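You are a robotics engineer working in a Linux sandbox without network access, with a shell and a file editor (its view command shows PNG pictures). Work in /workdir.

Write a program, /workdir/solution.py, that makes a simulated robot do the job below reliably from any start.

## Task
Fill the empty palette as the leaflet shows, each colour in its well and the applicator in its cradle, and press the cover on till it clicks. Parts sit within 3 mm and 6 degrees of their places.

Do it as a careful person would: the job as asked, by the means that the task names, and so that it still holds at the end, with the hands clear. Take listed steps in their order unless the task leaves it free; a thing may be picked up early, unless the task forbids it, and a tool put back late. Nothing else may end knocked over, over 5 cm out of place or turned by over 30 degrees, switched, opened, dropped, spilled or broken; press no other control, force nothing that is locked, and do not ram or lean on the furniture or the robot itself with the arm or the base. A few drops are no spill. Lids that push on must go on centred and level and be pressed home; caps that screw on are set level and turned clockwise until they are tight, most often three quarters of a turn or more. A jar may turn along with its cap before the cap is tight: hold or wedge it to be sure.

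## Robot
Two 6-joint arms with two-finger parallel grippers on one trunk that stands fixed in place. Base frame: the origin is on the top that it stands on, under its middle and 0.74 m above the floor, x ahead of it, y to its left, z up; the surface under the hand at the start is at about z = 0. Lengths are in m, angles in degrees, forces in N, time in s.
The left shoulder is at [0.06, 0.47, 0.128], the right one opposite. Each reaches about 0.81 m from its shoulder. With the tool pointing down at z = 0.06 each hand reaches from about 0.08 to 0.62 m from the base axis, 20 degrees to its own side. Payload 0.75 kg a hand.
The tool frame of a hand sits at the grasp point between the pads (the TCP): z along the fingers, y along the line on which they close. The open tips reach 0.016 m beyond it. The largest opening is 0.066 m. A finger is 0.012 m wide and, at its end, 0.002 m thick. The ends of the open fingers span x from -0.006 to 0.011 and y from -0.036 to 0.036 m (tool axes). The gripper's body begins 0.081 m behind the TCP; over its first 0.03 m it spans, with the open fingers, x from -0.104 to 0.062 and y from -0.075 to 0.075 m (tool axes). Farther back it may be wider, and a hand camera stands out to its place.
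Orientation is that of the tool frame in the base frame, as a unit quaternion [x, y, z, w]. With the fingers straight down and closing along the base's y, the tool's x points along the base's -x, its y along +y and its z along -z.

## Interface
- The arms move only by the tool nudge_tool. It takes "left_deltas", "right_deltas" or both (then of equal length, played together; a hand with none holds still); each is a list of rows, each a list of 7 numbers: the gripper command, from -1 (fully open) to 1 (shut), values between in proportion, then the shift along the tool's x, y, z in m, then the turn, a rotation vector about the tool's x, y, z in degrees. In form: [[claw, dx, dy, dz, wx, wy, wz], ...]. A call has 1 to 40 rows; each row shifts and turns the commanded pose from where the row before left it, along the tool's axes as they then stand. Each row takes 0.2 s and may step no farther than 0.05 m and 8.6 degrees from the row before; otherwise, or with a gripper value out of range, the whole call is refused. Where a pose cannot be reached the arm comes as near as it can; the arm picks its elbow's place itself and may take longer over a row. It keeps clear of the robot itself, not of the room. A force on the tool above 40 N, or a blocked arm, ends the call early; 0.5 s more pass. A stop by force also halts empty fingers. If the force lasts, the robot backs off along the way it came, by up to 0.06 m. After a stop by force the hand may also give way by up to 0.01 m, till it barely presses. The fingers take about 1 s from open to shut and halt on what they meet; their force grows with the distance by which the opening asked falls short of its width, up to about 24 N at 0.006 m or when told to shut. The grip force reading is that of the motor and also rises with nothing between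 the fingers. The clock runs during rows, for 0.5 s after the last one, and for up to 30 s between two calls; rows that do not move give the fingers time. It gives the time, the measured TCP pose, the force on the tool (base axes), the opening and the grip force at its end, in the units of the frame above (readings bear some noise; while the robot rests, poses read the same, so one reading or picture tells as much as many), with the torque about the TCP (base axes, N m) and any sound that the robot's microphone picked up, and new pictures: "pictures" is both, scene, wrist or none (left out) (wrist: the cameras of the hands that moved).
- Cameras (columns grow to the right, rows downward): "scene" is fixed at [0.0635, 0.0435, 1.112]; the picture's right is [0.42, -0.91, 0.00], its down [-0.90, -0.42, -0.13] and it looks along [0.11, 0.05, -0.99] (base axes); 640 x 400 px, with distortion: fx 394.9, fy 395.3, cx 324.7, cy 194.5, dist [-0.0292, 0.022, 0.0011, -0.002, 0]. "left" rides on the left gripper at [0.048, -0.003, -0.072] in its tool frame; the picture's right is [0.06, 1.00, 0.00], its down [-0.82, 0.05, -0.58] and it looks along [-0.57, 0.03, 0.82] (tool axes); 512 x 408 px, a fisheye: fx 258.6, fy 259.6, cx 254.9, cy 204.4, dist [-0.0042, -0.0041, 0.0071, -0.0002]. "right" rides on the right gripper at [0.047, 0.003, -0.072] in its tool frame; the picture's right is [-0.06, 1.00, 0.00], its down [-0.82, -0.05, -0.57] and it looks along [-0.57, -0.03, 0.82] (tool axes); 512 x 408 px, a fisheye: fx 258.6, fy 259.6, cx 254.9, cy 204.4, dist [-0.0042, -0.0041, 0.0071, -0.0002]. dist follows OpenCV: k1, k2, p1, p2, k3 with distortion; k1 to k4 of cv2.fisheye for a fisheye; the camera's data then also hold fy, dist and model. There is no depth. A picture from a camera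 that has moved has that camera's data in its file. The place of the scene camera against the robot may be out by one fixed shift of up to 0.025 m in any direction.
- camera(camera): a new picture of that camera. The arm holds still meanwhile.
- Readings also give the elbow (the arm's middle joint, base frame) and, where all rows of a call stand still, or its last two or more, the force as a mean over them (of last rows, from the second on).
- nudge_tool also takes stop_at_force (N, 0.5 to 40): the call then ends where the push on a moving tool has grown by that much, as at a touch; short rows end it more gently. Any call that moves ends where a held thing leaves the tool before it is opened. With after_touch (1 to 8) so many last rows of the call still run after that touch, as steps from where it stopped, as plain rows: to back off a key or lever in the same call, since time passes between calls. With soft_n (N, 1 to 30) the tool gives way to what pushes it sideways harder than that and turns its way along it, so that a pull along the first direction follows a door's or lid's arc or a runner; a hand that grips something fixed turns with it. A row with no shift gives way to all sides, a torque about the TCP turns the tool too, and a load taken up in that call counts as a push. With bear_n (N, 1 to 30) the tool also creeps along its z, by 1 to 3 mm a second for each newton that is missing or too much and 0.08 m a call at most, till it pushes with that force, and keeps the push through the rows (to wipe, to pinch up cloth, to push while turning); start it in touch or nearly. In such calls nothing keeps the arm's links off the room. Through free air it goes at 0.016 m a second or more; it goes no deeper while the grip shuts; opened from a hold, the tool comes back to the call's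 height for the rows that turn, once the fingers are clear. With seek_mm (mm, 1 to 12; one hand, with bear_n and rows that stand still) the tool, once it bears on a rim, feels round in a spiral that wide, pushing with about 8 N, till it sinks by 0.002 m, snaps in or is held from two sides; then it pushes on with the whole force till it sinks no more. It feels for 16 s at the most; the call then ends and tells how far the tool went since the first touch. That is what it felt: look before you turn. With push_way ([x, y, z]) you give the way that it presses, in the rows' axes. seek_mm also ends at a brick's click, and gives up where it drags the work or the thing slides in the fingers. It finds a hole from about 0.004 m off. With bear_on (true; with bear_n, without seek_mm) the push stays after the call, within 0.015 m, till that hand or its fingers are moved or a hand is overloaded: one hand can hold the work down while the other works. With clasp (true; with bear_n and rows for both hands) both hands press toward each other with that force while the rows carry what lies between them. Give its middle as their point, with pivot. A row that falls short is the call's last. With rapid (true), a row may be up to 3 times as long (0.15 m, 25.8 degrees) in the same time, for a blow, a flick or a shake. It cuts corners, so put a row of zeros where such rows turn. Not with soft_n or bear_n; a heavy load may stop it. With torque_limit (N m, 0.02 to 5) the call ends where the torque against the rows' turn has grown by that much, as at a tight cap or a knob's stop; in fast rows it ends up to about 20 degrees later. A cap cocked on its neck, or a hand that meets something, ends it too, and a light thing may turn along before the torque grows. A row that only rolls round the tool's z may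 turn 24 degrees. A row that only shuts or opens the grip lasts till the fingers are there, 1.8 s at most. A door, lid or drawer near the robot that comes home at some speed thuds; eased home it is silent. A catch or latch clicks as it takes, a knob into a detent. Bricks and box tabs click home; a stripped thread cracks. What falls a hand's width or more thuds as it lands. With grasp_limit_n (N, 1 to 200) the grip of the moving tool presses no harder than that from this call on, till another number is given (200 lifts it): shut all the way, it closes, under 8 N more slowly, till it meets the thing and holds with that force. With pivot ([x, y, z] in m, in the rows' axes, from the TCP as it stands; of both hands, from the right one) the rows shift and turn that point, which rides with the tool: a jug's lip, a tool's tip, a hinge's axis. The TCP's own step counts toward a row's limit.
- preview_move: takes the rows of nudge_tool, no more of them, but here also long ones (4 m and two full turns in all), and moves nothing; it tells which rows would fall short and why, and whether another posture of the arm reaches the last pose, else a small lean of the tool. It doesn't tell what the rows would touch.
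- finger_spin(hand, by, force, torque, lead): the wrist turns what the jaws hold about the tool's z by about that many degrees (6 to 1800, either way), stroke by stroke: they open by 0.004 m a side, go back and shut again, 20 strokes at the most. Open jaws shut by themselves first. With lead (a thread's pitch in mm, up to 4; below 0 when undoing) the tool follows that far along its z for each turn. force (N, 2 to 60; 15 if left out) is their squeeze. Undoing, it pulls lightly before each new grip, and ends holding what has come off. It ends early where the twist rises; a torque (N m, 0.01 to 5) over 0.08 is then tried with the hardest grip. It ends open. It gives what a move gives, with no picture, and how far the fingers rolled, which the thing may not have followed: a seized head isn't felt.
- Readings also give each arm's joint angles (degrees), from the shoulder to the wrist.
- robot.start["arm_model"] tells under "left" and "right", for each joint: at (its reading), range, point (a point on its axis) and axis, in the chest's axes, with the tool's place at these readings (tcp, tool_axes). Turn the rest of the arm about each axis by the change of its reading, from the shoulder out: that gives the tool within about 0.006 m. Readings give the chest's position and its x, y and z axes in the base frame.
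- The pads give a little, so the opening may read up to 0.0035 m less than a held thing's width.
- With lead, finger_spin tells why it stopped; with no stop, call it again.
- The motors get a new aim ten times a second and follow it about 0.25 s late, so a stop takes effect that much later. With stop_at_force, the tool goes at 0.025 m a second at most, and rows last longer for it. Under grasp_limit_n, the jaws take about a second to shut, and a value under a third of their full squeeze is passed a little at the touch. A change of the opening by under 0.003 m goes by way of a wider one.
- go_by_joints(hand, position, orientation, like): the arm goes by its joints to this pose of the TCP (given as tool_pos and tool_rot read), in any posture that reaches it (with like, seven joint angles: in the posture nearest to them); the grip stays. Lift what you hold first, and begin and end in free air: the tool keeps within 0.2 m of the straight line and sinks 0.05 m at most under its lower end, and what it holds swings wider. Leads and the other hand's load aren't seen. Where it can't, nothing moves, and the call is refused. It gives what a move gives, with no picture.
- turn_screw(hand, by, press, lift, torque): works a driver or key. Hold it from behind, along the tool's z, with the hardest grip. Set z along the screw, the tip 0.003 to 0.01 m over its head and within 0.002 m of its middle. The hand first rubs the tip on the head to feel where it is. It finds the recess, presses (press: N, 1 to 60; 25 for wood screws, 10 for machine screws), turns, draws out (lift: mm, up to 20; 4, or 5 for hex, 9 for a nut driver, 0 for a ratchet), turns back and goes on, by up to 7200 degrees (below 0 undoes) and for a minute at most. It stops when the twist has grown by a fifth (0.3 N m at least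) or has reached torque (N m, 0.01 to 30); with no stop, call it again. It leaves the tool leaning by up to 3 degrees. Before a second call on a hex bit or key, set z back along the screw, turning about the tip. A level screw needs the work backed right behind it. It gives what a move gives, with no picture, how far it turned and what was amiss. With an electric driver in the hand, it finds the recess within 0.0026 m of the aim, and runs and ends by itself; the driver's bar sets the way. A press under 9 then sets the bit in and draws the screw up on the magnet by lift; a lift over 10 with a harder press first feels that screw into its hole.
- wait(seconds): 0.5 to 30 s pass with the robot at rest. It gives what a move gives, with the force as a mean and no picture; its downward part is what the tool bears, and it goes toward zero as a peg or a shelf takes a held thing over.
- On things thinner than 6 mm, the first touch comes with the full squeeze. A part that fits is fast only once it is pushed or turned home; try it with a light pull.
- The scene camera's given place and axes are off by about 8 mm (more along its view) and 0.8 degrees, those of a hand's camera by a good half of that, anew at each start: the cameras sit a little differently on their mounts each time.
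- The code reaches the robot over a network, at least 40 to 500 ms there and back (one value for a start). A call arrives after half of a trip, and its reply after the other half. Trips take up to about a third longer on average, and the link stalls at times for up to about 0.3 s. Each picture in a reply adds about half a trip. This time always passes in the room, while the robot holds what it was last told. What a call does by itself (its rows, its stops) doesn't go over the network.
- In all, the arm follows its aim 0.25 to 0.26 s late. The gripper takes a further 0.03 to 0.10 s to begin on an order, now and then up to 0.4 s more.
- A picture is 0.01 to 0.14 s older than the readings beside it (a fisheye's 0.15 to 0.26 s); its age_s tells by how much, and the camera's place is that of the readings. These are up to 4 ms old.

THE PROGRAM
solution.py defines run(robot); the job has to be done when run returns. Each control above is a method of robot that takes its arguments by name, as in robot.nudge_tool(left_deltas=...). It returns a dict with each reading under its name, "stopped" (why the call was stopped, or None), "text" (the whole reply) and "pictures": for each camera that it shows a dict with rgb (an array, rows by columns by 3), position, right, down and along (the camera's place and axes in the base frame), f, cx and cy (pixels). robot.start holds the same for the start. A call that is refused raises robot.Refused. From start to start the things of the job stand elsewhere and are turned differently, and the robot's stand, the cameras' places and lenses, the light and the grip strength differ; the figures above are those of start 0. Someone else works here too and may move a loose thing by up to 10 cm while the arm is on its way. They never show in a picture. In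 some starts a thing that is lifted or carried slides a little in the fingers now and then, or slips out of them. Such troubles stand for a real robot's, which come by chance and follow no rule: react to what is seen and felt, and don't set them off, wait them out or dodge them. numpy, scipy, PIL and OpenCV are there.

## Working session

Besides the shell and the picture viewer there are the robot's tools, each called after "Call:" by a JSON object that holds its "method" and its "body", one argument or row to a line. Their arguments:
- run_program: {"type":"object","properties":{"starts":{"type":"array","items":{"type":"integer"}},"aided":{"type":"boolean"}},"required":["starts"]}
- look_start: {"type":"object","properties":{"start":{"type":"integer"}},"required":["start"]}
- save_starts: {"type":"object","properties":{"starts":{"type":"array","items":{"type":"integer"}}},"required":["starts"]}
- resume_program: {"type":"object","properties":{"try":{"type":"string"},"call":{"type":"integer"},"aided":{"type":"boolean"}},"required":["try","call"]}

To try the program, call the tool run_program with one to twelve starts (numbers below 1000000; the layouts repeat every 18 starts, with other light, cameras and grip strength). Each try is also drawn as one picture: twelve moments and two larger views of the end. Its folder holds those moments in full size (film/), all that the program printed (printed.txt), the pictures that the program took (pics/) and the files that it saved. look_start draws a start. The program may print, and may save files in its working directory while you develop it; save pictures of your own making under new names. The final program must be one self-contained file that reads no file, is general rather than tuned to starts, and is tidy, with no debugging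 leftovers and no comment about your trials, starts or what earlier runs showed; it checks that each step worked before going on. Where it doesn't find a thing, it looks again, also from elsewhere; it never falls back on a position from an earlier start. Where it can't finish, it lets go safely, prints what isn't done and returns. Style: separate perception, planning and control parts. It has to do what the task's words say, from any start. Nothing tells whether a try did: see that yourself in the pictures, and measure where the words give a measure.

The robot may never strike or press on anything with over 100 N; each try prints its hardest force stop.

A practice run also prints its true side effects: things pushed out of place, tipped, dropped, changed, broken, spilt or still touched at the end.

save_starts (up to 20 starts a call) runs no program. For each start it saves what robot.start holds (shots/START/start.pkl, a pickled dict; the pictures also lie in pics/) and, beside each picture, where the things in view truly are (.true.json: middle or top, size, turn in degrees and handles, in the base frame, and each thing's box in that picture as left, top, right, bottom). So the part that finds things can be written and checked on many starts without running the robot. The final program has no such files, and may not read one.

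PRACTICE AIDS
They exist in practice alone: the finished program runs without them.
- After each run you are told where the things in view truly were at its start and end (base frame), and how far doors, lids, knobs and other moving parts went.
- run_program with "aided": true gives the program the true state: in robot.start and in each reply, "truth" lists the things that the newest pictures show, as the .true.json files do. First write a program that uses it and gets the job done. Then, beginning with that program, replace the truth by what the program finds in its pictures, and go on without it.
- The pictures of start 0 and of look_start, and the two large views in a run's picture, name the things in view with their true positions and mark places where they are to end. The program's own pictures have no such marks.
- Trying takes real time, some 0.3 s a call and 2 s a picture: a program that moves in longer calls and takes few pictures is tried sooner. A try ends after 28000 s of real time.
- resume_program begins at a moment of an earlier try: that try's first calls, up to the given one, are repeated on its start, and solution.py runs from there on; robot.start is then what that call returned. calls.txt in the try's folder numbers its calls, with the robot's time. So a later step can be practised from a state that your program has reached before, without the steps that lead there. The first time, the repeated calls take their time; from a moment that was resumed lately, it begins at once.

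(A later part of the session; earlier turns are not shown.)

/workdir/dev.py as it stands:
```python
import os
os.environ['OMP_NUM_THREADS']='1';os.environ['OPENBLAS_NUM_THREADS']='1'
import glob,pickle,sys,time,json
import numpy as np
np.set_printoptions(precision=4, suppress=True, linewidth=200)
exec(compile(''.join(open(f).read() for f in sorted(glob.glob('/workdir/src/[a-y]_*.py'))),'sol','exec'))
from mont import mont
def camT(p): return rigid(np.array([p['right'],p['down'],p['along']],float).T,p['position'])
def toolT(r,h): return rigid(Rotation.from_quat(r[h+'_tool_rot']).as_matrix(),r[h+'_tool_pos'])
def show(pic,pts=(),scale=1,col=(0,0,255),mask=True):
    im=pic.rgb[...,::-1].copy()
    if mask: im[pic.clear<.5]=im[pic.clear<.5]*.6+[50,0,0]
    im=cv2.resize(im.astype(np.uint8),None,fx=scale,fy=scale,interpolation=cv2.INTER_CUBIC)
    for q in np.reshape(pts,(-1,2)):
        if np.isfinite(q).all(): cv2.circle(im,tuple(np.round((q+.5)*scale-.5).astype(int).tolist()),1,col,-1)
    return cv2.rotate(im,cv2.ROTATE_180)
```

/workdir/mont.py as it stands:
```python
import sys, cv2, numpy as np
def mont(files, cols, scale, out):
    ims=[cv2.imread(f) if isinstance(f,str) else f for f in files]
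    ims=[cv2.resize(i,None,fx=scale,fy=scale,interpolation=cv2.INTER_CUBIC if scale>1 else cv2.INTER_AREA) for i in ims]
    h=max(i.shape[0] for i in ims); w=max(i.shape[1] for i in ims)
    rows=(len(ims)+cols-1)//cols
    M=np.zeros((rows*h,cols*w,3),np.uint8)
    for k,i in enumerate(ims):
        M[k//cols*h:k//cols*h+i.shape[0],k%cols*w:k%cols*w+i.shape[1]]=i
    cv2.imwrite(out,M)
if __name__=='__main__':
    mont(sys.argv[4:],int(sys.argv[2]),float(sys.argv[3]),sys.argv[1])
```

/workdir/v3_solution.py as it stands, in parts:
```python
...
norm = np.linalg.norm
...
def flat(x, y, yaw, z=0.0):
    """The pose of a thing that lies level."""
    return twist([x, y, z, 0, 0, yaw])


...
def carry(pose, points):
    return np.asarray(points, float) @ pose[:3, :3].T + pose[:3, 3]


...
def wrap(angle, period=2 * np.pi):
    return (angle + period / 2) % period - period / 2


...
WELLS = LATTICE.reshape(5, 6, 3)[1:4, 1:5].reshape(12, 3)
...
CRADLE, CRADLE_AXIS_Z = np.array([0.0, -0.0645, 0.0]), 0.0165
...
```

Call:
{"method": "run_program", "body": {
  "starts": [400,401,402,403,404,405,406,407,408,409,410,411]
}}

```text
start 400: the program ran to its end; ended at 677 s after 259 calls; force stops 0; side effects: none; picture: runs/034_start400/film.png
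truly, at the start (base frame, m): empty palette middle [0.247, -0.021, 0.009], turned -85.0 degrees; cream eyeshadow pan middle [0.187, 0.221, 0.007], turned -110.0 degrees; yellow eyeshadow pan middle [0.461, 0.065, 0.007], turned 89.0 degrees; orange eyeshadow pan middle [0.209, 0.428, 0.007], turned 3.0 degrees; red eyeshadow pan middle [0.536, 0.258, 0.007], turned -15.0 degrees; pink eyeshadow pan middle [0.39, 0.076, 0.007], turned 117.0 degrees; purple eyeshadow pan middle [0.124, 0.209, 0.007], turned -77.0 degrees; blue eyeshadow pan middle [0.443, 0.276, 0.011], turned 165.0 degrees; teal eyeshadow pan middle [0.348, 0.413, 0.007], turned -43.0 degrees; green eyeshadow pan middle [0.401, -0.103, 0.007], turned -175.0 degrees; brown eyeshadow pan middle [0.16, 0.141, 0.007], turned -94.0 degrees; grey eyeshadow pan middle [0.379, 0.47, 0.007], turned -100.0 degrees; black eyeshadow pan middle [0.056, 0.177, 0.007], turned 180.0 degrees; double-ended applicator middle [0.248, -0.272, 0.009], turned -90.0 degrees; clear palette cover middle [0.373, -0.272, 0.024], turned -90.0 degrees; palette cover tray middle [0.345, -0.272, 0.005], turned -90.0 degrees
truly, at the end (base frame, m): empty palette middle [0.246, -0.018, 0.009], turned -85.0 degrees; cream eyeshadow pan middle [0.293, 0.056, 0.014], turned -105.0 degrees; yellow eyeshadow pan middle [0.296, 0.01, 0.014], turned 110.0 degrees; orange eyeshadow pan middle [0.301, -0.036, 0.014], turned -157.0 degrees; red eyeshadow pan middle [0.305, -0.082, 0.014], turned 5.0 degrees; pink eyeshadow pan middle [0.251, 0.052, 0.014], turned 122.0 degrees; purple eyeshadow pan middle [0.255, 0.006, 0.014], turned 2.0 degrees; blue eyeshadow pan middle [0.26, -0.04, 0.014], turned 95.0 degrees; teal eyeshadow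 pan middle [0.264, -0.086, 0.014], turned 173.0 degrees; green eyeshadow pan middle [0.21, 0.048, 0.014], turned -110.0 degrees; brown eyeshadow pan middle [0.214, 0.002, 0.014], turned -151.0 degrees; grey eyeshadow pan middle [0.218, -0.044, 0.014], turned 144.0 degrees; black eyeshadow pan middle [0.222, -0.089, 0.014], turned 128.0 degrees; double-ended applicator middle [0.183, -0.024, 0.017], turned -85.0 degrees; clear palette cover middle [0.246, -0.018, 0.025], turned -85.0 degrees; gold eyeshadow pan middle [0.376, 0.333, 0.011], turned 90.0 degrees
Setback: the blue pan is not where it was
Setback: the blue pan is not where it was
Setback: the teal pan is not where it was
Setback: the teal pan is not where it was

start 401: the program ran to its end; ended at 630 s after 240 calls; force stops 0; side effects: none; picture: runs/034_start401/film.png
truly, at the start (base frame, m): empty palette middle [0.221, -0.034, 0.009], turned 175.0 degrees; cream eyeshadow pan middle [0.143, 0.21, 0.007], turned 45.0 degrees; yellow eyeshadow pan middle [0.219, 0.343, 0.011], turned 65.0 degrees; orange eyeshadow pan middle [0.075, 0.208, 0.007], turned 93.0 degrees; red eyeshadow pan middle [0.254, 0.285, 0.011], turned 50.0 degrees; pink eyeshadow pan middle [0.523, 0.306, 0.007], turned -4.0 degrees; purple eyeshadow pan middle [0.116, 0.148, 0.007], turned -166.0 degrees; blue eyeshadow pan middle [0.366, -0.013, 0.007], turned -175.0 degrees; teal eyeshadow pan middle [0.212, 0.199, 0.011], turned -69.0 degrees; green eyeshadow pan middle [0.237, 0.411, 0.007], turned -171.0 degrees; brown eyeshadow pan middle [0.319, 0.172, 0.011], turned 80.0 degrees; grey eyeshadow pan middle [0.425, 0.01, 0.007], turned -134.0 degrees; black eyeshadow pan middle [0.304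, 0.089, 0.007], turned -109.0 degrees; double-ended applicator middle [0.067, -0.206, 0.005], turned -66.0 degrees; clear palette cover middle [0.317, -0.284, 0.024], turned -89.0 degrees; gold eyeshadow pan middle [0.326, 0.333, 0.011], turned 90.0 degrees
truly, at the end (base frame, m): empty palette middle [0.222, -0.038, 0.009], turned 176.0 degrees; cream eyeshadow pan middle [0.287, -0.096, 0.014], turned 149.0 degrees; yellow eyeshadow pan middle [0.242, -0.092, 0.014], turned 61.0 degrees; orange eyeshadow pan middle [0.195, -0.089, 0.014], turned -164.0 degrees; red eyeshadow pan middle [0.15, -0.086, 0.014], turned 120.0 degrees; pink eyeshadow pan middle [0.29, -0.054, 0.014], turned -7.0 degrees; purple eyeshadow pan middle [0.245, -0.051, 0.014], turned -65.0 degrees; blue eyeshadow pan middle [0.198, -0.047, 0.014], turned 136.0 degrees; teal eyeshadow pan middle [0.153, -0.044, 0.014], turned 17.0 degrees; green eyeshadow pan middle [0.294, -0.013, 0.014], turned -131.0 degrees; brown eyeshadow pan middle [0.248, -0.009, 0.014], turned 150.0 degrees; grey eyeshadow pan middle [0.202, -0.006, 0.014], turned 147.0 degrees; black eyeshadow pan middle [0.156, -0.001, 0.014], turned -173.0 degrees; double-ended applicator middle [0.225, 0.026, 0.017], turned 176.0 degrees; clear palette cover middle [0.222, -0.038, 0.025], turned -4.0 degrees; gold eyeshadow pan middle [0.326, 0.333, 0.011], turned 90.0 degrees

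start 402: the program ran to its end; ended at 707 s after 279 calls; force stops 0; side effects: none; picture: runs/034_start402/film.png
truly, at the start (base frame, m): empty palette middle [0.345, -0.068, 0.009], turned -90.0 degrees; cream eyeshadow pan middle [0.549, 0.231, 0.007], turned -16.0 degrees; yellow eyeshadow pan middle [0.364, 0.405, 0.007], turned -30.0 degrees; orange eyeshadow pan middle [0.448, 0.199, 0.011], turned 131.0 degrees; red eyeshadow pan middle [0.62, 0.277, 0.007], turned 100.0 degrees; pink eyeshadow pan middle [0.441, 0.254, 0.011], turned 35.0 degrees; purple eyeshadow pan middle [0.229, -0.024, 0.007], turned -20.0 degrees; blue eyeshadow pan middle [0.157, 0.366, 0.007], turned 177.0 degrees; teal eyeshadow pan middle [0.087, 0.127, 0.007], turned 144.0 degrees; green eyeshadow pan middle [0.177, 0.037, 0.007], turned 176.0 degrees; brown eyeshadow pan middle [0.18, 0.262, 0.007], turned 0.0 degrees; grey eyeshadow pan middle [0.239, 0.204, 0.011], turned 88.0 degrees; black eyeshadow pan middle [0.475, 0.013, 0.007], turned -109.0 degrees; double-ended applicator middle [0.135, -0.153, 0.005], turned -123.0 degrees; clear palette cover middle [0.351, -0.371, 0.024], turned -91.0 degrees; white eyeshadow pan middle [0.317, 0.164, 0.011], turned 90.0 degrees
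truly, at the end (base frame, m): empty palette middle [0.346, -0.067, 0.009], turned -90.0 degrees; cream eyeshadow pan middle [0.399, 0.001, 0.014], turned -32.0 degrees; yellow eyeshadow pan middle [0.399, -0.045, 0.014], turned 60.0 degrees; orange eyeshadow pan middle [0.398, -0.09, 0.014], turned -62.0 degrees; red eyeshadow pan middle [0.399, -0.136, 0.014], turned 10.0 degrees; pink eyeshadow pan middle [0.357, 0.002, 0.014], turned -131.0 degrees; purple eyeshadow pan middle [0.357, -0.045, 0.014], turned -136.0 degrees; blue eyeshadow pan middle [0.357, -0.09, 0.014], turned -36.0 degrees; teal eyeshadow pan middle [0.357, -0.136, 0.014], turned -156.0 degrees; green eyeshadow pan middle [0.315, 0.002, 0.014], turned -168.0 degrees; brown eyeshadow pan middle [0.315, -0.045, 0.014], turned -135.0 degrees; grey eyeshadow pan middle [0.315, -0.091, 0.014], turned 42.0 degrees; black eyeshadow pan middle [0.315, -0.136, 0.014], turned -139.0 degrees; double-ended applicator middle [0.282, -0.068, 0.017], turned -90.0 degrees; clear palette cover middle [0.346, -0.067, 0.025], turned -90.0 degrees; palette cover tray middle [0.323, -0.371, 0.005], turned -91.0 degrees
Setback: the left arm falls short of its aim

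start 403: the program ran to its end; ended at 746 s after 279 calls; force stops 0; side effects: none; picture: runs/034_start403/film.png
truly, at the start (base frame, m): empty palette middle [0.345, -0.068, 0.009], turned -90.0 degrees; cream eyeshadow pan middle [0.205, 0.364, 0.007], turned 112.0 degrees; yellow eyeshadow pan middle [0.261, 0.418, 0.007], turned 18.0 degrees; orange eyeshadow pan middle [0.351, 0.339, 0.007], turned -113.0 degrees; red eyeshadow pan middle [0.04, 0.149, 0.007], turned -48.0 degrees; pink eyeshadow pan middle [0.168, 0.156, 0.007], turned 69.0 degrees; purple eyeshadow pan middle [0.443, 0.173, 0.011], turned 115.0 degrees; blue eyeshadow pan middle [0.387, 0.396, 0.007], turned 83.0 degrees; teal eyeshadow pan middle [0.381, 0.09, 0.011], turned -136.0 degrees; green eyeshadow pan middle [0.099, 0.21, 0.007], turned -111.0 degrees; brown eyeshadow pan middle [0.613, 0.19, 0.007], turned -121.0 degrees; grey eyeshadow pan middle [0.615, 0.26, 0.007], turned -48.0 degrees; black eyeshadow pan middle [0.241, 0.174, 0.011], turned -16.0 degrees; double-ended applicator middle [0.138, -0.16, 0.005], turned -54.0 degrees; clear palette cover middle [0.366, -0.365, 0.024], turned -83.0 degrees; white eyeshadow pan middle [0.317, 0.164, 0.011], turned 90.0 degrees
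truly, at the end (base frame, m): empty palette middle [0.346, -0.067, 0.009], turned -90.0 degrees; cream eyeshadow pan middle [0.398, 0.002, 0.014], turned -142.0 degrees; yellow eyeshadow pan middle [0.399, -0.045, 0.014], turned 123.0 degrees; orange eyeshadow pan middle [0.399, -0.09, 0.014], turned 112.0 degrees; red eyeshadow pan middle [0.399, -0.136, 0.014], turned -3.0 degrees; pink eyeshadow pan middle [0.356, 0.002, 0.014], turned -19.0 degrees; purple eyeshadow pan middle [0.357, -0.044, 0.014], turned 84.0 degrees; blue eyeshadow pan middle [0.357, -0.091, 0.014], turned -126.0 degrees; teal eyeshadow pan middle [0.356, -0.136, 0.014], turned -45.0 degrees; green eyeshadow pan middle [0.315, 0.002, 0.014], turned -6.0 degrees; brown eyeshadow pan middle [0.314, -0.044, 0.014], turned -168.0 degrees; grey eyeshadow pan middle [0.314, -0.09, 0.014], turned -93.0 degrees; black eyeshadow pan middle [0.314, -0.137, 0.014], turned -91.0 degrees; double-ended applicator middle [0.282, -0.068, 0.017], turned -90.0 degrees; clear palette cover middle [0.346, -0.067, 0.025], turned -90.0 degrees; palette cover tray middle [0.338, -0.368, 0.005], turned -83.0 degrees
Setback: the cover does not click

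start 404: the program ran to its end; ended at 716 s after 260 calls; force stops 0; side effects: none; picture: runs/034_start404/film.png
truly, at the start (base frame, m): empty palette middle [0.311, -0.058, 0.009], turned 19.0 degrees; cream eyeshadow pan middle [0.368, 0.393, 0.007], turned 8.0 degrees; yellow eyeshadow pan middle [0.589, 0.157, 0.007], turned -91.0 degrees; orange eyeshadow pan middle [0.29, 0.225, 0.011], turned 33.0 degrees; red eyeshadow pan middle [0.444, 0.15, 0.011], turned 164.0 degrees; pink eyeshadow pan middle [0.484, -0.089, 0.007], turned 140.0 degrees; purple eyeshadow pan middle [0.263, 0.104, 0.011], turned -75.0 degrees; blue eyeshadow pan middle [0.266, 0.297, 0.011], turned 156.0 degrees; teal eyeshadow pan middle [0.563, 0.279, 0.007], turned 93.0 degrees; green eyeshadow pan middle [0.282, 0.378, 0.007], turned 74.0 degrees; brown eyeshadow pan middle [0.226, 0.401, 0.007], turned 76.0 degrees; grey eyeshadow pan middle [0.142, 0.046, 0.007], turned -179.0 degrees; black eyeshadow pan middle [0.116, 0.101, 0.007], turned -141.0 degrees; double-ended applicator middle [0.145, -0.233, 0.005], turned 159.0 degrees; clear palette cover middle [0.377, -0.324, 0.024], turned -91.0 degrees; palette cover tray middle [0.349, -0.324, 0.005], turned -91.0 degrees
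truly, at the end (base frame, m): empty palette middle [0.311, -0.058, 0.009], turned 19.0 degrees; cream eyeshadow pan middle [0.229, -0.031, 0.014], turned 42.0 degrees; yellow eyeshadow pan middle [0.272, -0.016, 0.014], turned 168.0 degrees; orange eyeshadow pan middle [0.316, 0.0, 0.014], turned 112.0 degrees; red eyeshadow pan middle [0.359, 0.015, 0.014], turned -162.0 degrees; pink eyeshadow pan middle [0.243, -0.071, 0.014], turned 83.0 degrees; purple eyeshadow pan middle [0.286, -0.055, 0.014], turned 1.0 degrees; blue eyeshadow pan middle [0.33, -0.04, 0.014], turned 143.0 degrees; teal eyeshadow pan middle [0.373, -0.025, 0.014], turned 19.0 degrees; green eyeshadow pan middle [0.257, -0.111, 0.014], turned -132.0 degrees; brown eyeshadow pan middle [0.301, -0.095, 0.014], turned 170.0 degrees; grey eyeshadow pan middle [0.343, -0.08, 0.014], turned 173.0 degrees; black eyeshadow pan middle [0.386, -0.065, 0.014], turned -152.0 degrees; double-ended applicator middle [0.332, -0.119, 0.017], turned -161.0 degrees; clear palette cover middle [0.311, -0.058, 0.025], turned 19.0 degrees; palette cover tray middle [0.349, -0.324, 0.005], turned -91.0 degrees

start 405: the program ran to its end; ended at 669 s after 259 calls; force stops 0; side effects: none; picture: runs/034_start405/film.png
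truly, at the start (base frame, m): empty palette middle [0.368, -0.053, 0.009], turned -17.0 degrees; cream eyeshadow pan middle [0.124, -0.026, 0.007], turned 61.0 degrees; yellow eyeshadow pan middle [0.567, 0.174, 0.007], turned 96.0 degrees; orange eyeshadow pan middle [0.535, 0.249, 0.007], turned 176.0 degrees; red eyeshadow pan middle [0.589, 0.263, 0.007], turned 22.0 degrees; pink eyeshadow pan middle [0.317, 0.353, 0.007], turned 45.0 degrees; purple eyeshadow pan middle [0.307, 0.416, 0.007], turned -126.0 degrees; blue eyeshadow pan middle [0.268, 0.161, 0.011], turned -148.0 degrees; teal eyeshadow pan middle [0.378, 0.385, 0.007], turned -159.0 degrees; green eyeshadow pan middle [0.206, -0.077, 0.007], turned 10.0 degrees; brown eyeshadow pan middle [0.116, 0.247, 0.007], turned -146.0 degrees; grey eyeshadow pan middle [0.174, 0.194, 0.007], turned 173.0 degrees; black eyeshadow pan middle [0.155, 0.075, 0.007], turned -141.0 degrees; double-ended applicator middle [0.124, -0.199, 0.005], turned -119.0 degrees; clear palette cover middle [0.392, -0.301, 0.024], turned -92.0 degrees; gold eyeshadow pan middle [0.376, 0.283, 0.011], turned 90.0 degrees
truly, at the end (base frame, m): empty palette middle [0.368, -0.053, 0.009], turned -17.0 degrees; cream eyeshadow pan middle [0.318, 0.017, 0.014], turned -166.0 degrees; yellow eyeshadow pan middle [0.362, 0.004, 0.014], turned 50.0 degrees; orange eyeshadow pan middle [0.405, -0.009, 0.014], turned 113.0 degrees; red eyeshadow pan middle [0.45, -0.022, 0.014], turned -41.0 degrees; pink eyeshadow pan middle [0.306, -0.022, 0.014], turned -62.0 degrees; purple eyeshadow pan middle [0.349, -0.036, 0.014], turned -52.0 degrees; blue eyeshadow pan middle [0.393, -0.05, 0.014], turned -29.0 degrees; teal eyeshadow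 pan middle [0.438, -0.062, 0.014], turned -40.0 degrees; green eyeshadow pan middle [0.293, -0.063, 0.014], turned 9.0 degrees; brown eyeshadow pan middle [0.337, -0.077, 0.014], turned 18.0 degrees; grey eyeshadow pan middle [0.381, -0.09, 0.014], turned -39.0 degrees; black eyeshadow pan middle [0.426, -0.103, 0.014], turned 172.0 degrees; double-ended applicator middle [0.349, -0.114, 0.017], turned 163.0 degrees; clear palette cover middle [0.368, -0.053, 0.025], turned -17.0 degrees; palette cover tray middle [0.364, -0.301, 0.005], turned -92.0 degrees

start 406: the program ran to its end; ended at 803 s after 308 calls; force stops 0; side effects: none; picture: runs/034_start406/film.png
truly, at the start (base frame, m): empty palette middle [0.345, -0.068, 0.009], turned -90.0 degrees; cream eyeshadow pan middle [0.17, 0.24, 0.007], turned -54.0 degrees; yellow eyeshadow pan middle [0.515, 0.327, 0.007], turned 1.0 degrees; orange eyeshadow pan middle [0.438, 0.279, 0.011], turned 89.0 degrees; red eyeshadow pan middle [0.337, 0.395, 0.007], turned 148.0 degrees; pink eyeshadow pan middle [0.409, 0.183, 0.011], turned -40.0 degrees; purple eyeshadow pan middle [0.199, 0.08, 0.007], turned -44.0 degrees; blue eyeshadow pan middle [0.195, -0.16, 0.007], turned 20.0 degrees; teal eyeshadow pan middle [0.391, 0.404, 0.007], turned -9.0 degrees; green eyeshadow pan middle [0.059, 0.1, 0.007], turned 74.0 degrees; brown eyeshadow pan middle [0.176, 0.15, 0.007], turned -67.0 degrees; grey eyeshadow pan middle [0.436, 0.354, 0.007], turned 7.0 degrees; black eyeshadow pan middle [0.59, 0.266, 0.007], turned 113.0 degrees; double-ended applicator middle [0.155, -0.268, 0.005], turned 80.0 degrees; clear palette cover middle [0.37, -0.33, 0.024], turned -92.0 degrees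; palette leaflet middle [0.616, -0.009, 0.133], turned -92.0 degrees
truly, at the end (base frame, m): empty palette middle [0.346, -0.067, 0.009], turned -90.0 degrees; cream eyeshadow pan middle [0.398, 0.002, 0.014], turned 82.0 degrees; yellow eyeshadow pan middle [0.399, -0.044, 0.014], turned 78.0 degrees; orange eyeshadow pan middle [0.399, -0.091, 0.014], turned 44.0 degrees; red eyeshadow pan middle [0.398, -0.137, 0.014], turned 44.0 degrees; pink eyeshadow pan middle [0.356, 0.002, 0.014], turned -130.0 degrees; purple eyeshadow pan middle [0.357, -0.044, 0.014], turned 46.0 degrees; blue eyeshadow pan middle [0.357, -0.09, 0.014], turned -26.0 degrees; teal eyeshadow pan middle [0.356, -0.137, 0.014], turned -54.0 degrees; green eyeshadow pan middle [0.315, 0.002, 0.014], turned 90.0 degrees; brown eyeshadow pan middle [0.315, -0.045, 0.014], turned -172.0 degrees; grey eyeshadow pan middle [0.315, -0.09, 0.014], turned 172.0 degrees; black eyeshadow pan middle [0.315, -0.136, 0.014], turned 8.0 degrees; double-ended applicator middle [0.282, -0.067, 0.017], turned 90.0 degrees; clear palette cover middle [0.346, -0.067, 0.025], turned -90.0 degrees; palette cover tray middle [0.342, -0.329, 0.005], turned -92.0 degrees

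start 407: the program ran to its end; ended at 829 s after 319 calls; force stops 0; side effects: none; picture: runs/034_start407/film.png
truly, at the start (base frame, m): empty palette middle [0.345, -0.068, 0.009], turned -90.0 degrees; cream eyeshadow pan middle [0.558, 0.306, 0.007], turned 163.0 degrees; yellow eyeshadow pan middle [0.2, 0.018, 0.007], turned -140.0 degrees; orange eyeshadow pan middle [0.124, 0.246, 0.007], turned -40.0 degrees; red eyeshadow pan middle [0.556, 0.199, 0.007], turned -9.0 degrees; pink eyeshadow pan middle [0.462, 0.333, 0.007], turned -163.0 degrees; purple eyeshadow pan middle [0.251, 0.224, 0.011], turned 62.0 degrees; blue eyeshadow pan middle [0.432, 0.156, 0.011], turned -9.0 degrees; teal eyeshadow pan middle [0.311, 0.408, 0.007], turned 77.0 degrees; green eyeshadow pan middle [0.475, 0.026, 0.007], turned 122.0 degrees; brown eyeshadow pan middle [0.238, 0.377, 0.007], turned 152.0 degrees; grey eyeshadow pan middle [0.25, 0.146, 0.011], turned 176.0 degrees; black eyeshadow pan middle [0.193, 0.152, 0.007], turned 170.0 degrees; double-ended applicator middle [0.165, -0.18, 0.005], turned -141.0 degrees; clear palette cover middle [0.364, -0.364, 0.024], turned -87.0 degrees; white eyeshadow pan middle [0.317, 0.164, 0.011], turned 90.0 degrees
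truly, at the end (base frame, m): empty palette middle [0.345, -0.068, 0.009], turned -90.0 degrees; cream eyeshadow pan middle [0.397, 0.001, 0.014], turned 163.0 degrees; yellow eyeshadow pan middle [0.397, -0.045, 0.014], turned -21.0 degrees; orange eyeshadow pan middle [0.398, -0.091, 0.014], turned 169.0 degrees; red eyeshadow pan middle [0.398, -0.136, 0.014], turned -40.0 degrees; pink eyeshadow pan middle [0.356, 0.001, 0.014], turned 122.0 degrees; purple eyeshadow pan middle [0.357, -0.045, 0.014], turned 32.0 degrees; blue eyeshadow pan middle [0.355, -0.091, 0.014], turned -148.0 degrees; teal eyeshadow pan middle [0.356, -0.137, 0.014], turned 17.0 degrees; green eyeshadow pan middle [0.313, 0.001, 0.014], turned 47.0 degrees; brown eyeshadow pan middle [0.314, -0.044, 0.014], turned 0.0 degrees; grey eyeshadow pan middle [0.314, -0.091, 0.014], turned -79.0 degrees; black eyeshadow pan middle [0.314, -0.136, 0.014], turned 125.0 degrees; double-ended applicator middle [0.281, -0.068, 0.017], turned -91.0 degrees; clear palette cover middle [0.345, -0.068, 0.025], turned -90.0 degrees; palette cover tray middle [0.336, -0.365, 0.005], turned -87.0 degrees
Setback: the left arm was stopped: stopped in row 10 (left hand): the held thing left the tool; the commanded pose is now the measured one

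start 408: the program ran to its end; ended at 943 s after 343 calls; force stops 0; side effects: none; picture: runs/034_start408/film.png
truly, at the start (base frame, m): empty palette middle [0.384, -0.049, 0.009], turned 178.0 degrees; cream eyeshadow pan middle [0.481, 0.329, 0.007], turned 176.0 degrees; yellow eyeshadow pan middle [0.587, 0.204, 0.007], turned 179.0 degrees; orange eyeshadow pan middle [0.322, 0.278, 0.011], turned -53.0 degrees; red eyeshadow pan middle [0.245, 0.166, 0.011], turned 67.0 degrees; pink eyeshadow pan middle [0.227, 0.042, 0.007], turned -27.0 degrees; purple eyeshadow pan middle [0.411, 0.154, 0.011], turned -63.0 degrees; blue eyeshadow pan middle [0.399, 0.365, 0.007], turned 35.0 degrees; teal eyeshadow pan middle [0.263, 0.221, 0.011], turned 27.0 degrees; green eyeshadow pan middle [0.264, 0.356, 0.007], turned -68.0 degrees; brown eyeshadow pan middle [0.172, 0.143, 0.007], turned 137.0 degrees; grey eyeshadow pan middle [0.079, 0.22, 0.007], turned 60.0 degrees; black eyeshadow pan middle [0.066, 0.143, 0.007], turned -55.0 degrees; double-ended applicator middle [0.195, -0.109, 0.005], turned 48.0 degrees; clear palette cover middle [0.362, -0.346, 0.024], turned -83.0 degrees; palette cover tray middle [0.334, -0.349, 0.005], turned -83.0 degrees
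truly, at the end (base frame, m): empty palette middle [0.385, -0.048, 0.009], turned 179.0 degrees; cream eyeshadow pan middle [0.453, -0.102, 0.014], turned -22.0 degrees; yellow eyeshadow pan middle [0.407, -0.101, 0.014], turned 163.0 degrees; orange eyeshadow pan middle [0.361, -0.101, 0.014], turned 80.0 degrees; red eyeshadow pan middle [0.315, -0.099, 0.014], turned -40.0 degrees; pink eyeshadow pan middle [0.453, -0.06, 0.014], turned -167.0 degrees; purple eyeshadow pan middle [0.407, -0.059, 0.014], turned -158.0 degrees; blue eyeshadow pan middle [0.362, -0.059, 0.014], turned -117.0 degrees; teal eyeshadow pan middle [0.316, -0.057, 0.014], turned -125.0 degrees; green eyeshadow pan middle [0.455, -0.018, 0.014], turned -86.0 degrees; brown eyeshadow pan middle [0.409, -0.017, 0.014], turned -1.0 degrees; grey eyeshadow pan middle [0.363, -0.017, 0.014], turned -60.0 degrees; black eyeshadow pan middle [0.317, -0.016, 0.014], turned -16.0 degrees; double-ended applicator middle [0.386, 0.017, 0.017], turned 179.0 degrees; clear palette cover middle [0.385, -0.048, 0.025], turned -1.0 degrees; palette cover tray middle [0.334, -0.349, 0.005], turned -83.0 degrees
Setback: the pink pan is not where it was
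Setback: the right arm was stopped: stopped in row 3 (right hand): the held thing left the tool; the commanded pose is now the measured one

start 409: the program ran to its end; ended at 940 s after 351 calls; force stops 0; side effects: none; picture: runs/034_start409/film.png
truly, at the start (base frame, m): empty palette middle [0.345, -0.068, 0.009], turned -90.0 degrees; cream eyeshadow pan middle [0.605, 0.336, 0.007], turned -101.0 degrees; yellow eyeshadow pan middle [0.466, -0.17, 0.007], turned -82.0 degrees; orange eyeshadow pan middle [0.427, 0.377, 0.007], turned -48.0 degrees; red eyeshadow pan middle [0.57, 0.194, 0.007], turned -79.0 degrees; purple eyeshadow pan middle [0.365, 0.1, 0.011], turned -142.0 degrees; blue eyeshadow pan middle [0.242, 0.097, 0.011], turned -162.0 degrees; teal eyeshadow pan middle [0.427, 0.17, 0.011], turned -62.0 degrees; green eyeshadow pan middle [0.351, 0.213, 0.011], turned 117.0 degrees; brown eyeshadow pan middle [0.129, 0.209, 0.007], turned -71.0 degrees; grey eyeshadow pan middle [0.478, 0.015, 0.007], turned 101.0 degrees; black eyeshadow pan middle [0.267, 0.276, 0.011], turned 48.0 degrees; double-ended applicator middle [0.196, -0.108, 0.005], turned 121.0 degrees; clear palette cover middle [0.341, -0.366, 0.024], turned -93.0 degrees; white eyeshadow pan middle [0.317, 0.164, 0.011], turned 90.0 degrees; eyeshadow pan tray middle [0.345, 0.192, 0.005], turned -90.0 degrees
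truly, at the end (base frame, m): empty palette middle [0.346, -0.068, 0.009], turned -90.0 degrees; cream eyeshadow pan middle [0.399, 0.001, 0.014], turned -130.0 degrees; yellow eyeshadow pan middle [0.398, -0.046, 0.014], turned -37.0 degrees; orange eyeshadow pan middle [0.398, -0.092, 0.014], turned -138.0 degrees; red eyeshadow pan middle [0.399, -0.137, 0.014], turned -51.0 degrees; pink eyeshadow pan middle [0.356, 0.001, 0.014], turned -67.0 degrees; purple eyeshadow pan middle [0.357, -0.045, 0.014], turned 130.0 degrees; blue eyeshadow pan middle [0.356, -0.091, 0.014], turned -132.0 degrees; teal eyeshadow pan middle [0.357, -0.138, 0.014], turned -152.0 degrees; green eyeshadow pan middle [0.314, 0.001, 0.014], turned 147.0 degrees; brown eyeshadow pan middle [0.315, -0.046, 0.014], turned 95.0 degrees; grey eyeshadow pan middle [0.315, -0.091, 0.014], turned -3.0 degrees; black eyeshadow pan middle [0.315, -0.137, 0.014], turned 4.0 degrees; double-ended applicator middle [0.282, -0.067, 0.017], turned 89.0 degrees; clear palette cover middle [0.346, -0.068, 0.025], turned -90.0 degrees; palette cover tray middle [0.313, -0.364, 0.005], turned -93.0 degrees
Setback: the fingers do not get down to the cream pan
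Setback: the purple pan does not sit in its place

start 410: the program ran to its end; ended at 708 s after 285 calls; force stops 0; side effects: none; picture: runs/034_start410/film.png
truly, at the start (base frame, m): empty palette middle [0.37, -0.071, 0.009], turned -4.0 degrees; cream eyeshadow pan middle [0.254, 0.364, 0.007], turned 149.0 degrees; yellow eyeshadow pan middle [0.636, 0.264, 0.007], turned -42.0 degrees; orange eyeshadow pan middle [0.373, 0.148, 0.011], turned -152.0 degrees; red eyeshadow pan middle [0.152, 0.227, 0.007], turned -21.0 degrees; pink eyeshadow pan middle [0.074, 0.172, 0.007], turned -81.0 degrees; purple eyeshadow pan middle [0.264, 0.091, 0.011], turned 144.0 degrees; blue eyeshadow pan middle [0.313, 0.294, 0.011], turned -152.0 degrees; teal eyeshadow pan middle [0.174, 0.137, 0.007], turned -126.0 degrees; green eyeshadow pan middle [0.23, 0.024, 0.007], turned -7.0 degrees; brown eyeshadow pan middle [0.163, 0.022, 0.007], turned 36.0 degrees; grey eyeshadow pan middle [0.532, 0.264, 0.007], turned 138.0 degrees; black eyeshadow pan middle [0.421, 0.366, 0.007], turned 70.0 degrees; double-ended applicator middle [0.161, -0.085, 0.005], turned -80.0 degrees; clear palette cover middle [0.346, -0.368, 0.024], turned -96.0 degrees; white eyeshadow pan middle [0.317, 0.164, 0.011], turned 90.0 degrees
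truly, at the end (base frame, m): empty palette middle [0.37, -0.071, 0.009], turned -3.0 degrees; cream eyeshadow pan middle [0.305, -0.013, 0.014], turned -140.0 degrees; yellow eyeshadow pan middle [0.351, -0.017, 0.014], turned -105.0 degrees; orange eyeshadow pan middle [0.396, -0.02, 0.014], turned -24.0 degrees; red eyeshadow pan middle [0.442, -0.022, 0.014], turned -161.0 degrees; pink eyeshadow pan middle [0.303, -0.056, 0.014], turned 35.0 degrees; purple eyeshadow pan middle [0.349, -0.059, 0.014], turned 140.0 degrees; blue eyeshadow pan middle [0.394, -0.061, 0.014], turned -142.0 degrees; teal eyeshadow pan middle [0.439, -0.064, 0.014], turned -146.0 degrees; green eyeshadow pan middle [0.299, -0.097, 0.014], turned -70.0 degrees; brown eyeshadow pan middle [0.346, -0.1, 0.014], turned 78.0 degrees; grey eyeshadow pan middle [0.392, -0.103, 0.014], turned 31.0 degrees; black eyeshadow pan middle [0.437, -0.106, 0.014], turned -53.0 degrees; double-ended applicator middle [0.366, -0.135, 0.017], turned 177.0 degrees; clear palette cover middle [0.37, -0.071, 0.025], turned -4.0 degrees; palette cover tray middle [0.318, -0.365, 0.005], turned -96.0 degrees

start 411: the program ran to its end; ended at 943 s after 276 calls; force stops 0; side effects: none; picture: runs/034_start411/film.png
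truly, at the start (base frame, m): empty palette middle [0.345, -0.018, 0.009], turned -90.0 degrees; cream eyeshadow pan middle [0.145, 0.327, 0.007], turned 179.0 degrees; yellow eyeshadow pan middle [0.588, 0.291, 0.007], turned 170.0 degrees; orange eyeshadow pan middle [0.15, 0.094, 0.007], turned 64.0 degrees; red eyeshadow pan middle [0.463, 0.071, 0.007], turned 155.0 degrees; pink eyeshadow pan middle [0.569, 0.233, 0.007], turned 108.0 degrees; purple eyeshadow pan middle [0.101, 0.207, 0.007], turned -175.0 degrees; blue eyeshadow pan middle [0.524, 0.351, 0.007], turned 110.0 degrees; teal eyeshadow pan middle [0.245, 0.22, 0.011], turned 124.0 degrees; green eyeshadow pan middle [0.437, 0.444, 0.007], turned -37.0 degrees; brown eyeshadow pan middle [0.091, 0.337, 0.007], turned 121.0 degrees; grey eyeshadow pan middle [0.424, 0.167, 0.011], turned -116.0 degrees; black eyeshadow pan middle [0.162, 0.154, 0.007], turned 61.0 degrees; double-ended applicator middle [0.219, -0.005, 0.005], turned 104.0 degrees; clear palette cover middle [0.336, -0.295, 0.024], turned -95.0 degrees; palette cover tray middle [0.309, -0.293, 0.005], turned -95.0 degrees
truly, at the end (base frame, m): empty palette middle [0.346, -0.018, 0.009], turned -90.0 degrees; cream eyeshadow pan middle [0.399, 0.051, 0.014], turned -60.0 degrees; yellow eyeshadow pan middle [0.399, 0.004, 0.014], turned 141.0 degrees; orange eyeshadow pan middle [0.399, -0.041, 0.014], turned -131.0 degrees; red eyeshadow pan middle [0.398, -0.087, 0.014], turned 94.0 degrees; pink eyeshadow pan middle [0.357, 0.051, 0.014], turned 108.0 degrees; purple eyeshadow pan middle [0.357, 0.005, 0.014], turned -10.0 degrees; blue eyeshadow pan middle [0.356, -0.041, 0.014], turned 5.0 degrees; teal eyeshadow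 pan middle [0.356, -0.088, 0.014], turned -146.0 degrees; green eyeshadow pan middle [0.314, 0.05, 0.014], turned -36.0 degrees; brown eyeshadow pan middle [0.314, 0.004, 0.014], turned 61.0 degrees; grey eyeshadow pan middle [0.314, -0.041, 0.014], turned 155.0 degrees; black eyeshadow pan middle [0.315, -0.087, 0.014], turned -89.0 degrees; double-ended applicator middle [0.281, -0.018, 0.017], turned 90.0 degrees; clear palette cover middle [0.346, -0.018, 0.025], turned -90.0 degrees; gold eyeshadow pan middle [0.376, 0.333, 0.011], turned 90.0 degrees
Setback: the green pan is not found
```

```bash
cd /workdir; md5sum solution.py v3_solution.py; ls runs/034_start407 runs/034_start407/film; head -5 runs/034_start407/calls.txt | cut -c1-200; for s in 402 403 407 408 409 411; do echo == $s; cat runs/034_start$s/printed.txt; grep -n -i -E "left the tool|heard|thud|out of reach|short" runs/034_start$s/calls.txt | cut -c1-200 | head; done; sed -n 175,205p src/a_head.py
```

```text
b827bf32af5da428f3969059f493ad56  solution.py
b827bf32af5da428f3969059f493ad56  v3_solution.py
runs/034_start407:
calls.txt
film
film.png
pics
printed.txt
solution.py

runs/034_start407/film:
00_0s.png
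01_26s.png
02_58s.png
03_118s.png
04_150s.png
05_192s.png
06_255s.png
07_314s.png
08_394s.png
09_553s.png
10_689s.png
11_829s.png
1 2.1 s nudge_tool
2 4.9 s nudge_tool
3 7.5 s nudge_tool
4 10.8 s nudge_tool
5 13.2 s nudge_tool
== 402
Setback: the left arm falls short of its aim
== 403
Setback: the cover does not click
== 407
Setback: the left arm was stopped: stopped in row 10 (left hand): the held thing left the tool; the commanded pose is now the measured one
== 408
Setback: the pink pan is not where it was
Setback: the right arm was stopped: stopped in row 3 (right hand): the held thing left the tool; the commanded pose is now the measured one
== 409
Setback: the fingers do not get down to the cream pan
Setback: the purple pan does not sit in its place
== 411
Setback: the green pan is not found
    "blue": (-1.35, -0.13, -0.52, 0.05), "teal": (-1.41, 0.63, -0.46, 0.06),
    "green": (0.14, 0.77, -0.62, 0.05), "brown": (0.55, -0.06, -0.78, 0.05),
    "grey": (-0.15, -0.02, -0.09, 0.04), "black": (-0.09, -0.02, -1.23, 0.06),
    "white": (-0.13, -0.02, 0.29, 0.03), "gold": (1.58, 0.58, -0.61, 0.20)}
DECK_TINT = (0.17, 0.013)
# The same four figures for a pan's bare underside, facing up and aside; then how much they vary.
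METAL_LOOKS = ([(-0.13, 0.15), (-0.02, 0.02), (0.0, -0.35), (0.12, 0.15)],
               [(0.07, 0.2), (0.025, 0.04), (0.3, 0.2), (0.15, 0.15)])

# The palette's frame: origin under its middle, x along the rows, the cradle towards -y.
# The wells are numbered in reading order, which is also the order of the leaflet's steps.
DECK_Z, FLOOR_Z = 0.011, 0.007
WELL_RADIUS, INLAY_RADIUS = 0.0154, 0.0138
SEATED_TOP = FLOOR_Z + PAN_HEIGHT
LATTICE = np.array([[(column - 1.5) * 0.046, 0.0103 + (1 - row) * 0.042, 0.0]
                    for row in range(-1, 4) for column in range(-1, 5)])
WELLS = LATTICE.reshape(5, 6, 3)[1:4, 1:5].reshape(12, 3)
BETWEEN_WELLS = (WELLS[[0, 1, 2, 4, 5, 6]] + WELLS[[5, 6, 7, 9, 10, 11]]) / 2
PALETTE_HALF = np.array([0.100, 0.082])
CRADLE, CRADLE_AXIS_Z = np.array([0.0, -0.0645, 0.0]), 0.0165

APPLICATOR_RADIUS, HANDLE_LENGTH, APPLICATOR_LENGTH = 0.0045, 0.078, 0.130

# The cover's frame: origin in the middle of its lower edge, x along its length.
COVER_WALL, FRAME_HEIGHT, COVER_HEIGHT, COVER_SEAT_Z = 0.003, 0.017, 0.019, 0.005
KNOB_RADIUS, KNOB_MIDDLE, KNOB_TOP = 0.010, 0.030, 0.040

# The leaflet leans back by LEAFLET_LEAN for each unit of height.
LEAFLET_HALF, LEAFLET_HEIGHT, LEAFLET_LEAN = 0.21, 0.265, 0.5
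# Its drawing of the palette from above: where on its face, how large, and how its inks differ
# from the powders.
```

View /workdir/runs/034_start407/film.png

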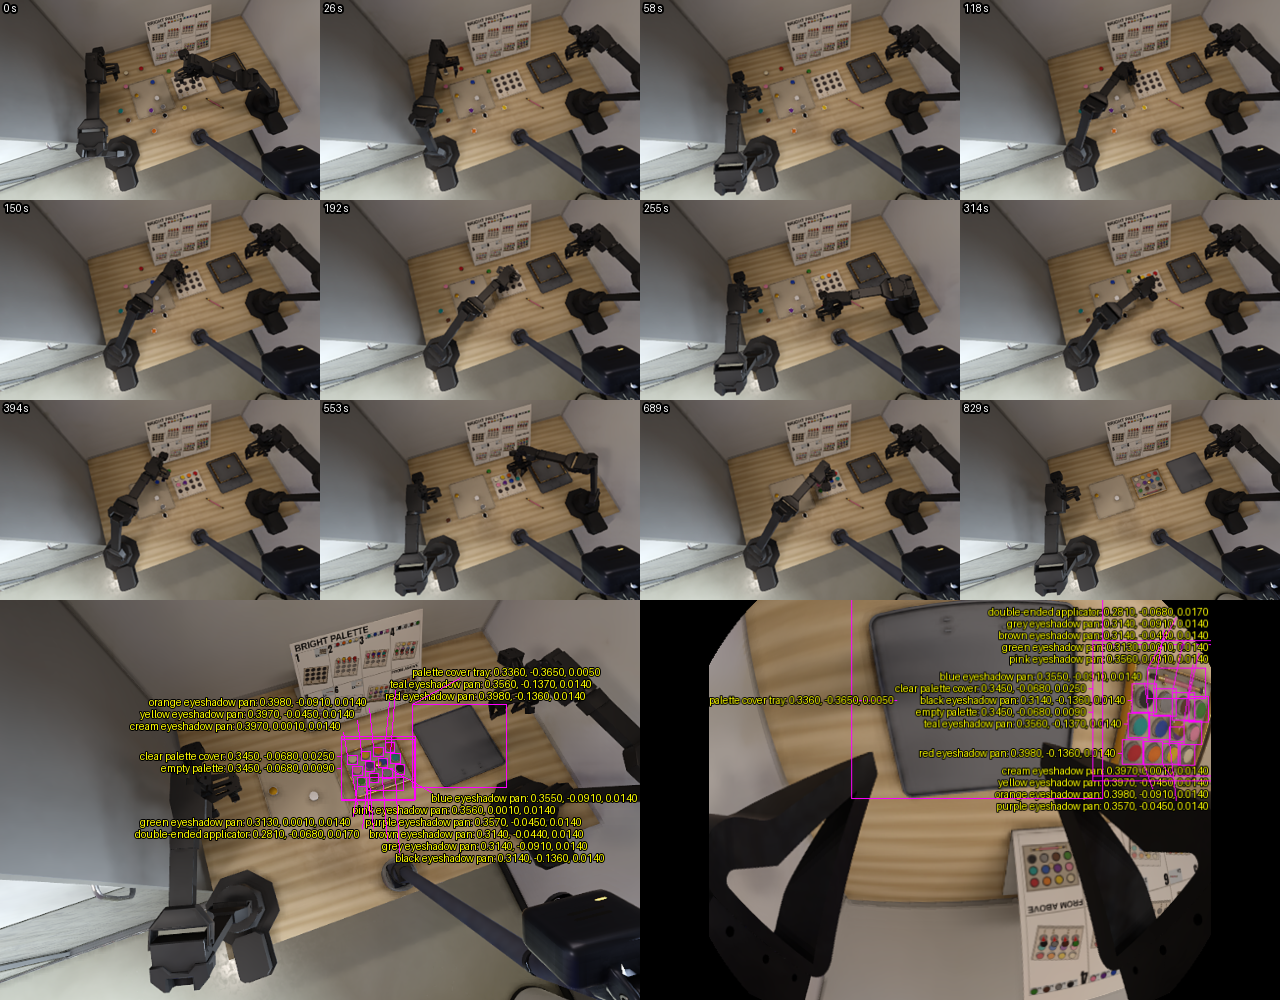

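```bash
cd /workdir; cat > q3.py <<'EOF'
from dev import *
E={400:"246 -18 -85|293 56 296 10 301 -36 305 -82 251 52 255 6 260 -40 264 -86 210 48 214 2 218 -44 222 -89|183 -24 -85|246 -18 -85",
401:"222 -38 176|287 -96 242 -92 195 -89 150 -86 290 -54 245 -51 198 -47 153 -44 294 -13 248 -9 202 -6 156 -1|225 26 176|222 -38 -4",
402:"346 -67 -90|399 1 399 -45 398 -90 399 -136 357 2 357 -45 357 -90 357 -136 315 2 315 -45 315 -91 315 -136|282 -68 -90|346 -67 -90",
403:"346 -67 -90|398 2 399 -45 399 -90 399 -136 356 2 357 -44 357 -91 356 -136 315 2 314 -44 314 -90 314 -137|282 -68 -90|346 -67 -90",
404:"311 -58 19|229 -31 272 -16 316 0 359 15 243 -71 286 -55 330 -40 373 -25 257 -111 301 -95 343 -80 386 -65|332 -119 -161|311 -58 19",
405:"368 -53 -17|318 17 362 4 405 -9 450 -22 306 -22 349 -36 393 -50 438 -62 293 -63 337 -77 381 -90 426 -103|349 -114 163|368 -53 -17",
406:"346 -67 -90|398 2 399 -44 399 -91 398 -137 356 2 357 -44 357 -90 356 -137 315 2 315 -45 315 -90 315 -136|282 -67 90|346 -67 -90",
407:"345 -68 -90|397 1 397 -45 398 -91 398 -136 356 1 357 -45 355 -91 356 -137 313 1 314 -44 314 -91 314 -136|281 -68 -91|345 -68 -90",
408:"385 -48 179|453 -102 407 -101 361 -101 315 -99 453 -60 407 -59 362 -59 316 -57 455 -18 409 -17 363 -17 317 -16|386 17 179|385 -48 -1",
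409:"346 -68 -90|399 1 398 -46 398 -92 399 -137 356 1 357 -45 356 -91 357 -138 314 1 315 -46 315 -91 315 -137|282 -67 89|346 -68 -90",
410:"370 -71 -3|305 -13 351 -17 396 -20 442 -22 303 -56 349 -59 394 -61 439 -64 299 -97 346 -100 392 -103 437 -106|366 -135 177|370 -71 -4",
411:"346 -18 -90|399 51 399 4 399 -41 398 -87 357 51 357 5 356 -41 356 -88 314 50 314 4 314 -41 315 -87|281 -18 90|346 -18 -90"}
ims=[]
for s,t in E.items():
    p,w,a,c=[np.array(x.split(),float) for x in t.split('|')];P=flat(*p[:2]/1e3,np.radians(p[2]))
    print(s,'pans max mm',round(norm(carry(P,WELLS)[:,:2]*1e3-w.reshape(-1,2),axis=1).max(),1),'applicator',round(norm(carry(P,CRADLE)[:2]*1e3-a[:2]),1),wrap(a[2]-p[2],180),'cover',norm(c[:2]-p[:2]),wrap(c[2]-p[2],180))
    F=sorted(glob.glob(f'runs/034_start{s}/pics/*.png'));im=cv2.rotate(cv2.imread(F[-5]),cv2.ROTATE_180);cv2.putText(im,str(s),(5,22),0,.8,(0,255,255),2);ims.append(im)
mont(ims,4,.9,'v/a.png')
EOF
python q3.py; ls runs/034_start407/pics | grep png | tr '\n' ' '
```

```text
400 pans max mm 1.7 applicator 1.3 0.0 cover 0.0 0.0
401 pans max mm 2.0 applicator 1.5 0.0 cover 0.0 0.0
402 pans max mm 1.2 applicator 1.1 0.0 cover 0.0 0.0
403 pans max mm 1.2 applicator 1.1 0.0 cover 0.0 0.0
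404 pans max mm 1.5 applicator 0.0 0.0 cover 0.0 0.0
405 pans max mm 1.7 applicator 0.7 0.0 cover 0.0 0.0
406 pans max mm 1.2 applicator 0.5 0.0 cover 0.0 0.0
407 pans max mm 1.7 applicator 0.5 -1.0 cover 0.0 0.0
408 pans max mm 1.2 applicator 0.5 0.0 cover 0.0 0.0
409 pans max mm 1.2 applicator 1.1 -1.0 cover 0.0 0.0
410 pans max mm 2.5 applicator 0.7 0.0 cover 0.0 -1.0
411 pans max mm 1.2 applicator 0.5 0.0 cover 0.0 0.0
000_left.png 000_right.png 000_scene.png 002_right.png 003_right.png 005_right.png 006_right.png 008_right.png 011_left.png 012_left.png 014_left.png 015_left.png 017_left.png 018_left.png 020_left.png 021_left.png 023_left.png 026_right.png 027_right.png 029_right.png 032_left.png 034_left.png 040_left.png 042_left.png 051_left.png 053_left.png 054_left.png 063_left.png 065_left.png 074_left.png 075_left.png 077_left.png 085_left.png 086_left.png 095_left.png 098_left.png 099_left.png 101_left.png 107_left.png 115_right.png 117_right.png 123_right.png 125_right.png 132_right.png 135_left.png 136_left.png 142_left.png 143_left.png 151_left.png 152_left.png 153_left.png 159_left.png 160_left.png 169_left.png 171_left.png 172_left.png 174_left.png 181_left.png 184_left.png 186_left.png 187_left.png 188_left.png 189_left.png 190_left.png 192_left.png 193_left.png 194_left.png 196_left.png 197_left.png 198_left.png 199_left.png 205_left.png 206_left.png 214_left.png 217_left.png 218_left.png 224_left.png 232_right.png 233_right.png 239_right.png 240_right.png 247_right.png 248_right.png 250_left.png 251_left.png 259_left.png 260_left.png 266_left.png 267_left.png 268_left.png 270_left.png 275_left.png 276_left.png 282_left.png 283_left.png 285_left.png 291_left.png 292_left.png 300_left.png 303_left.png 307_right.png 308_right.png 316_right.png 317_right.png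 325_right.png 326_right.png 327_right.png 333_right.png 335_right.png 343_right.png 344_right.png 345_right.png 346_right.png 353_right.png 355_right.png 
```

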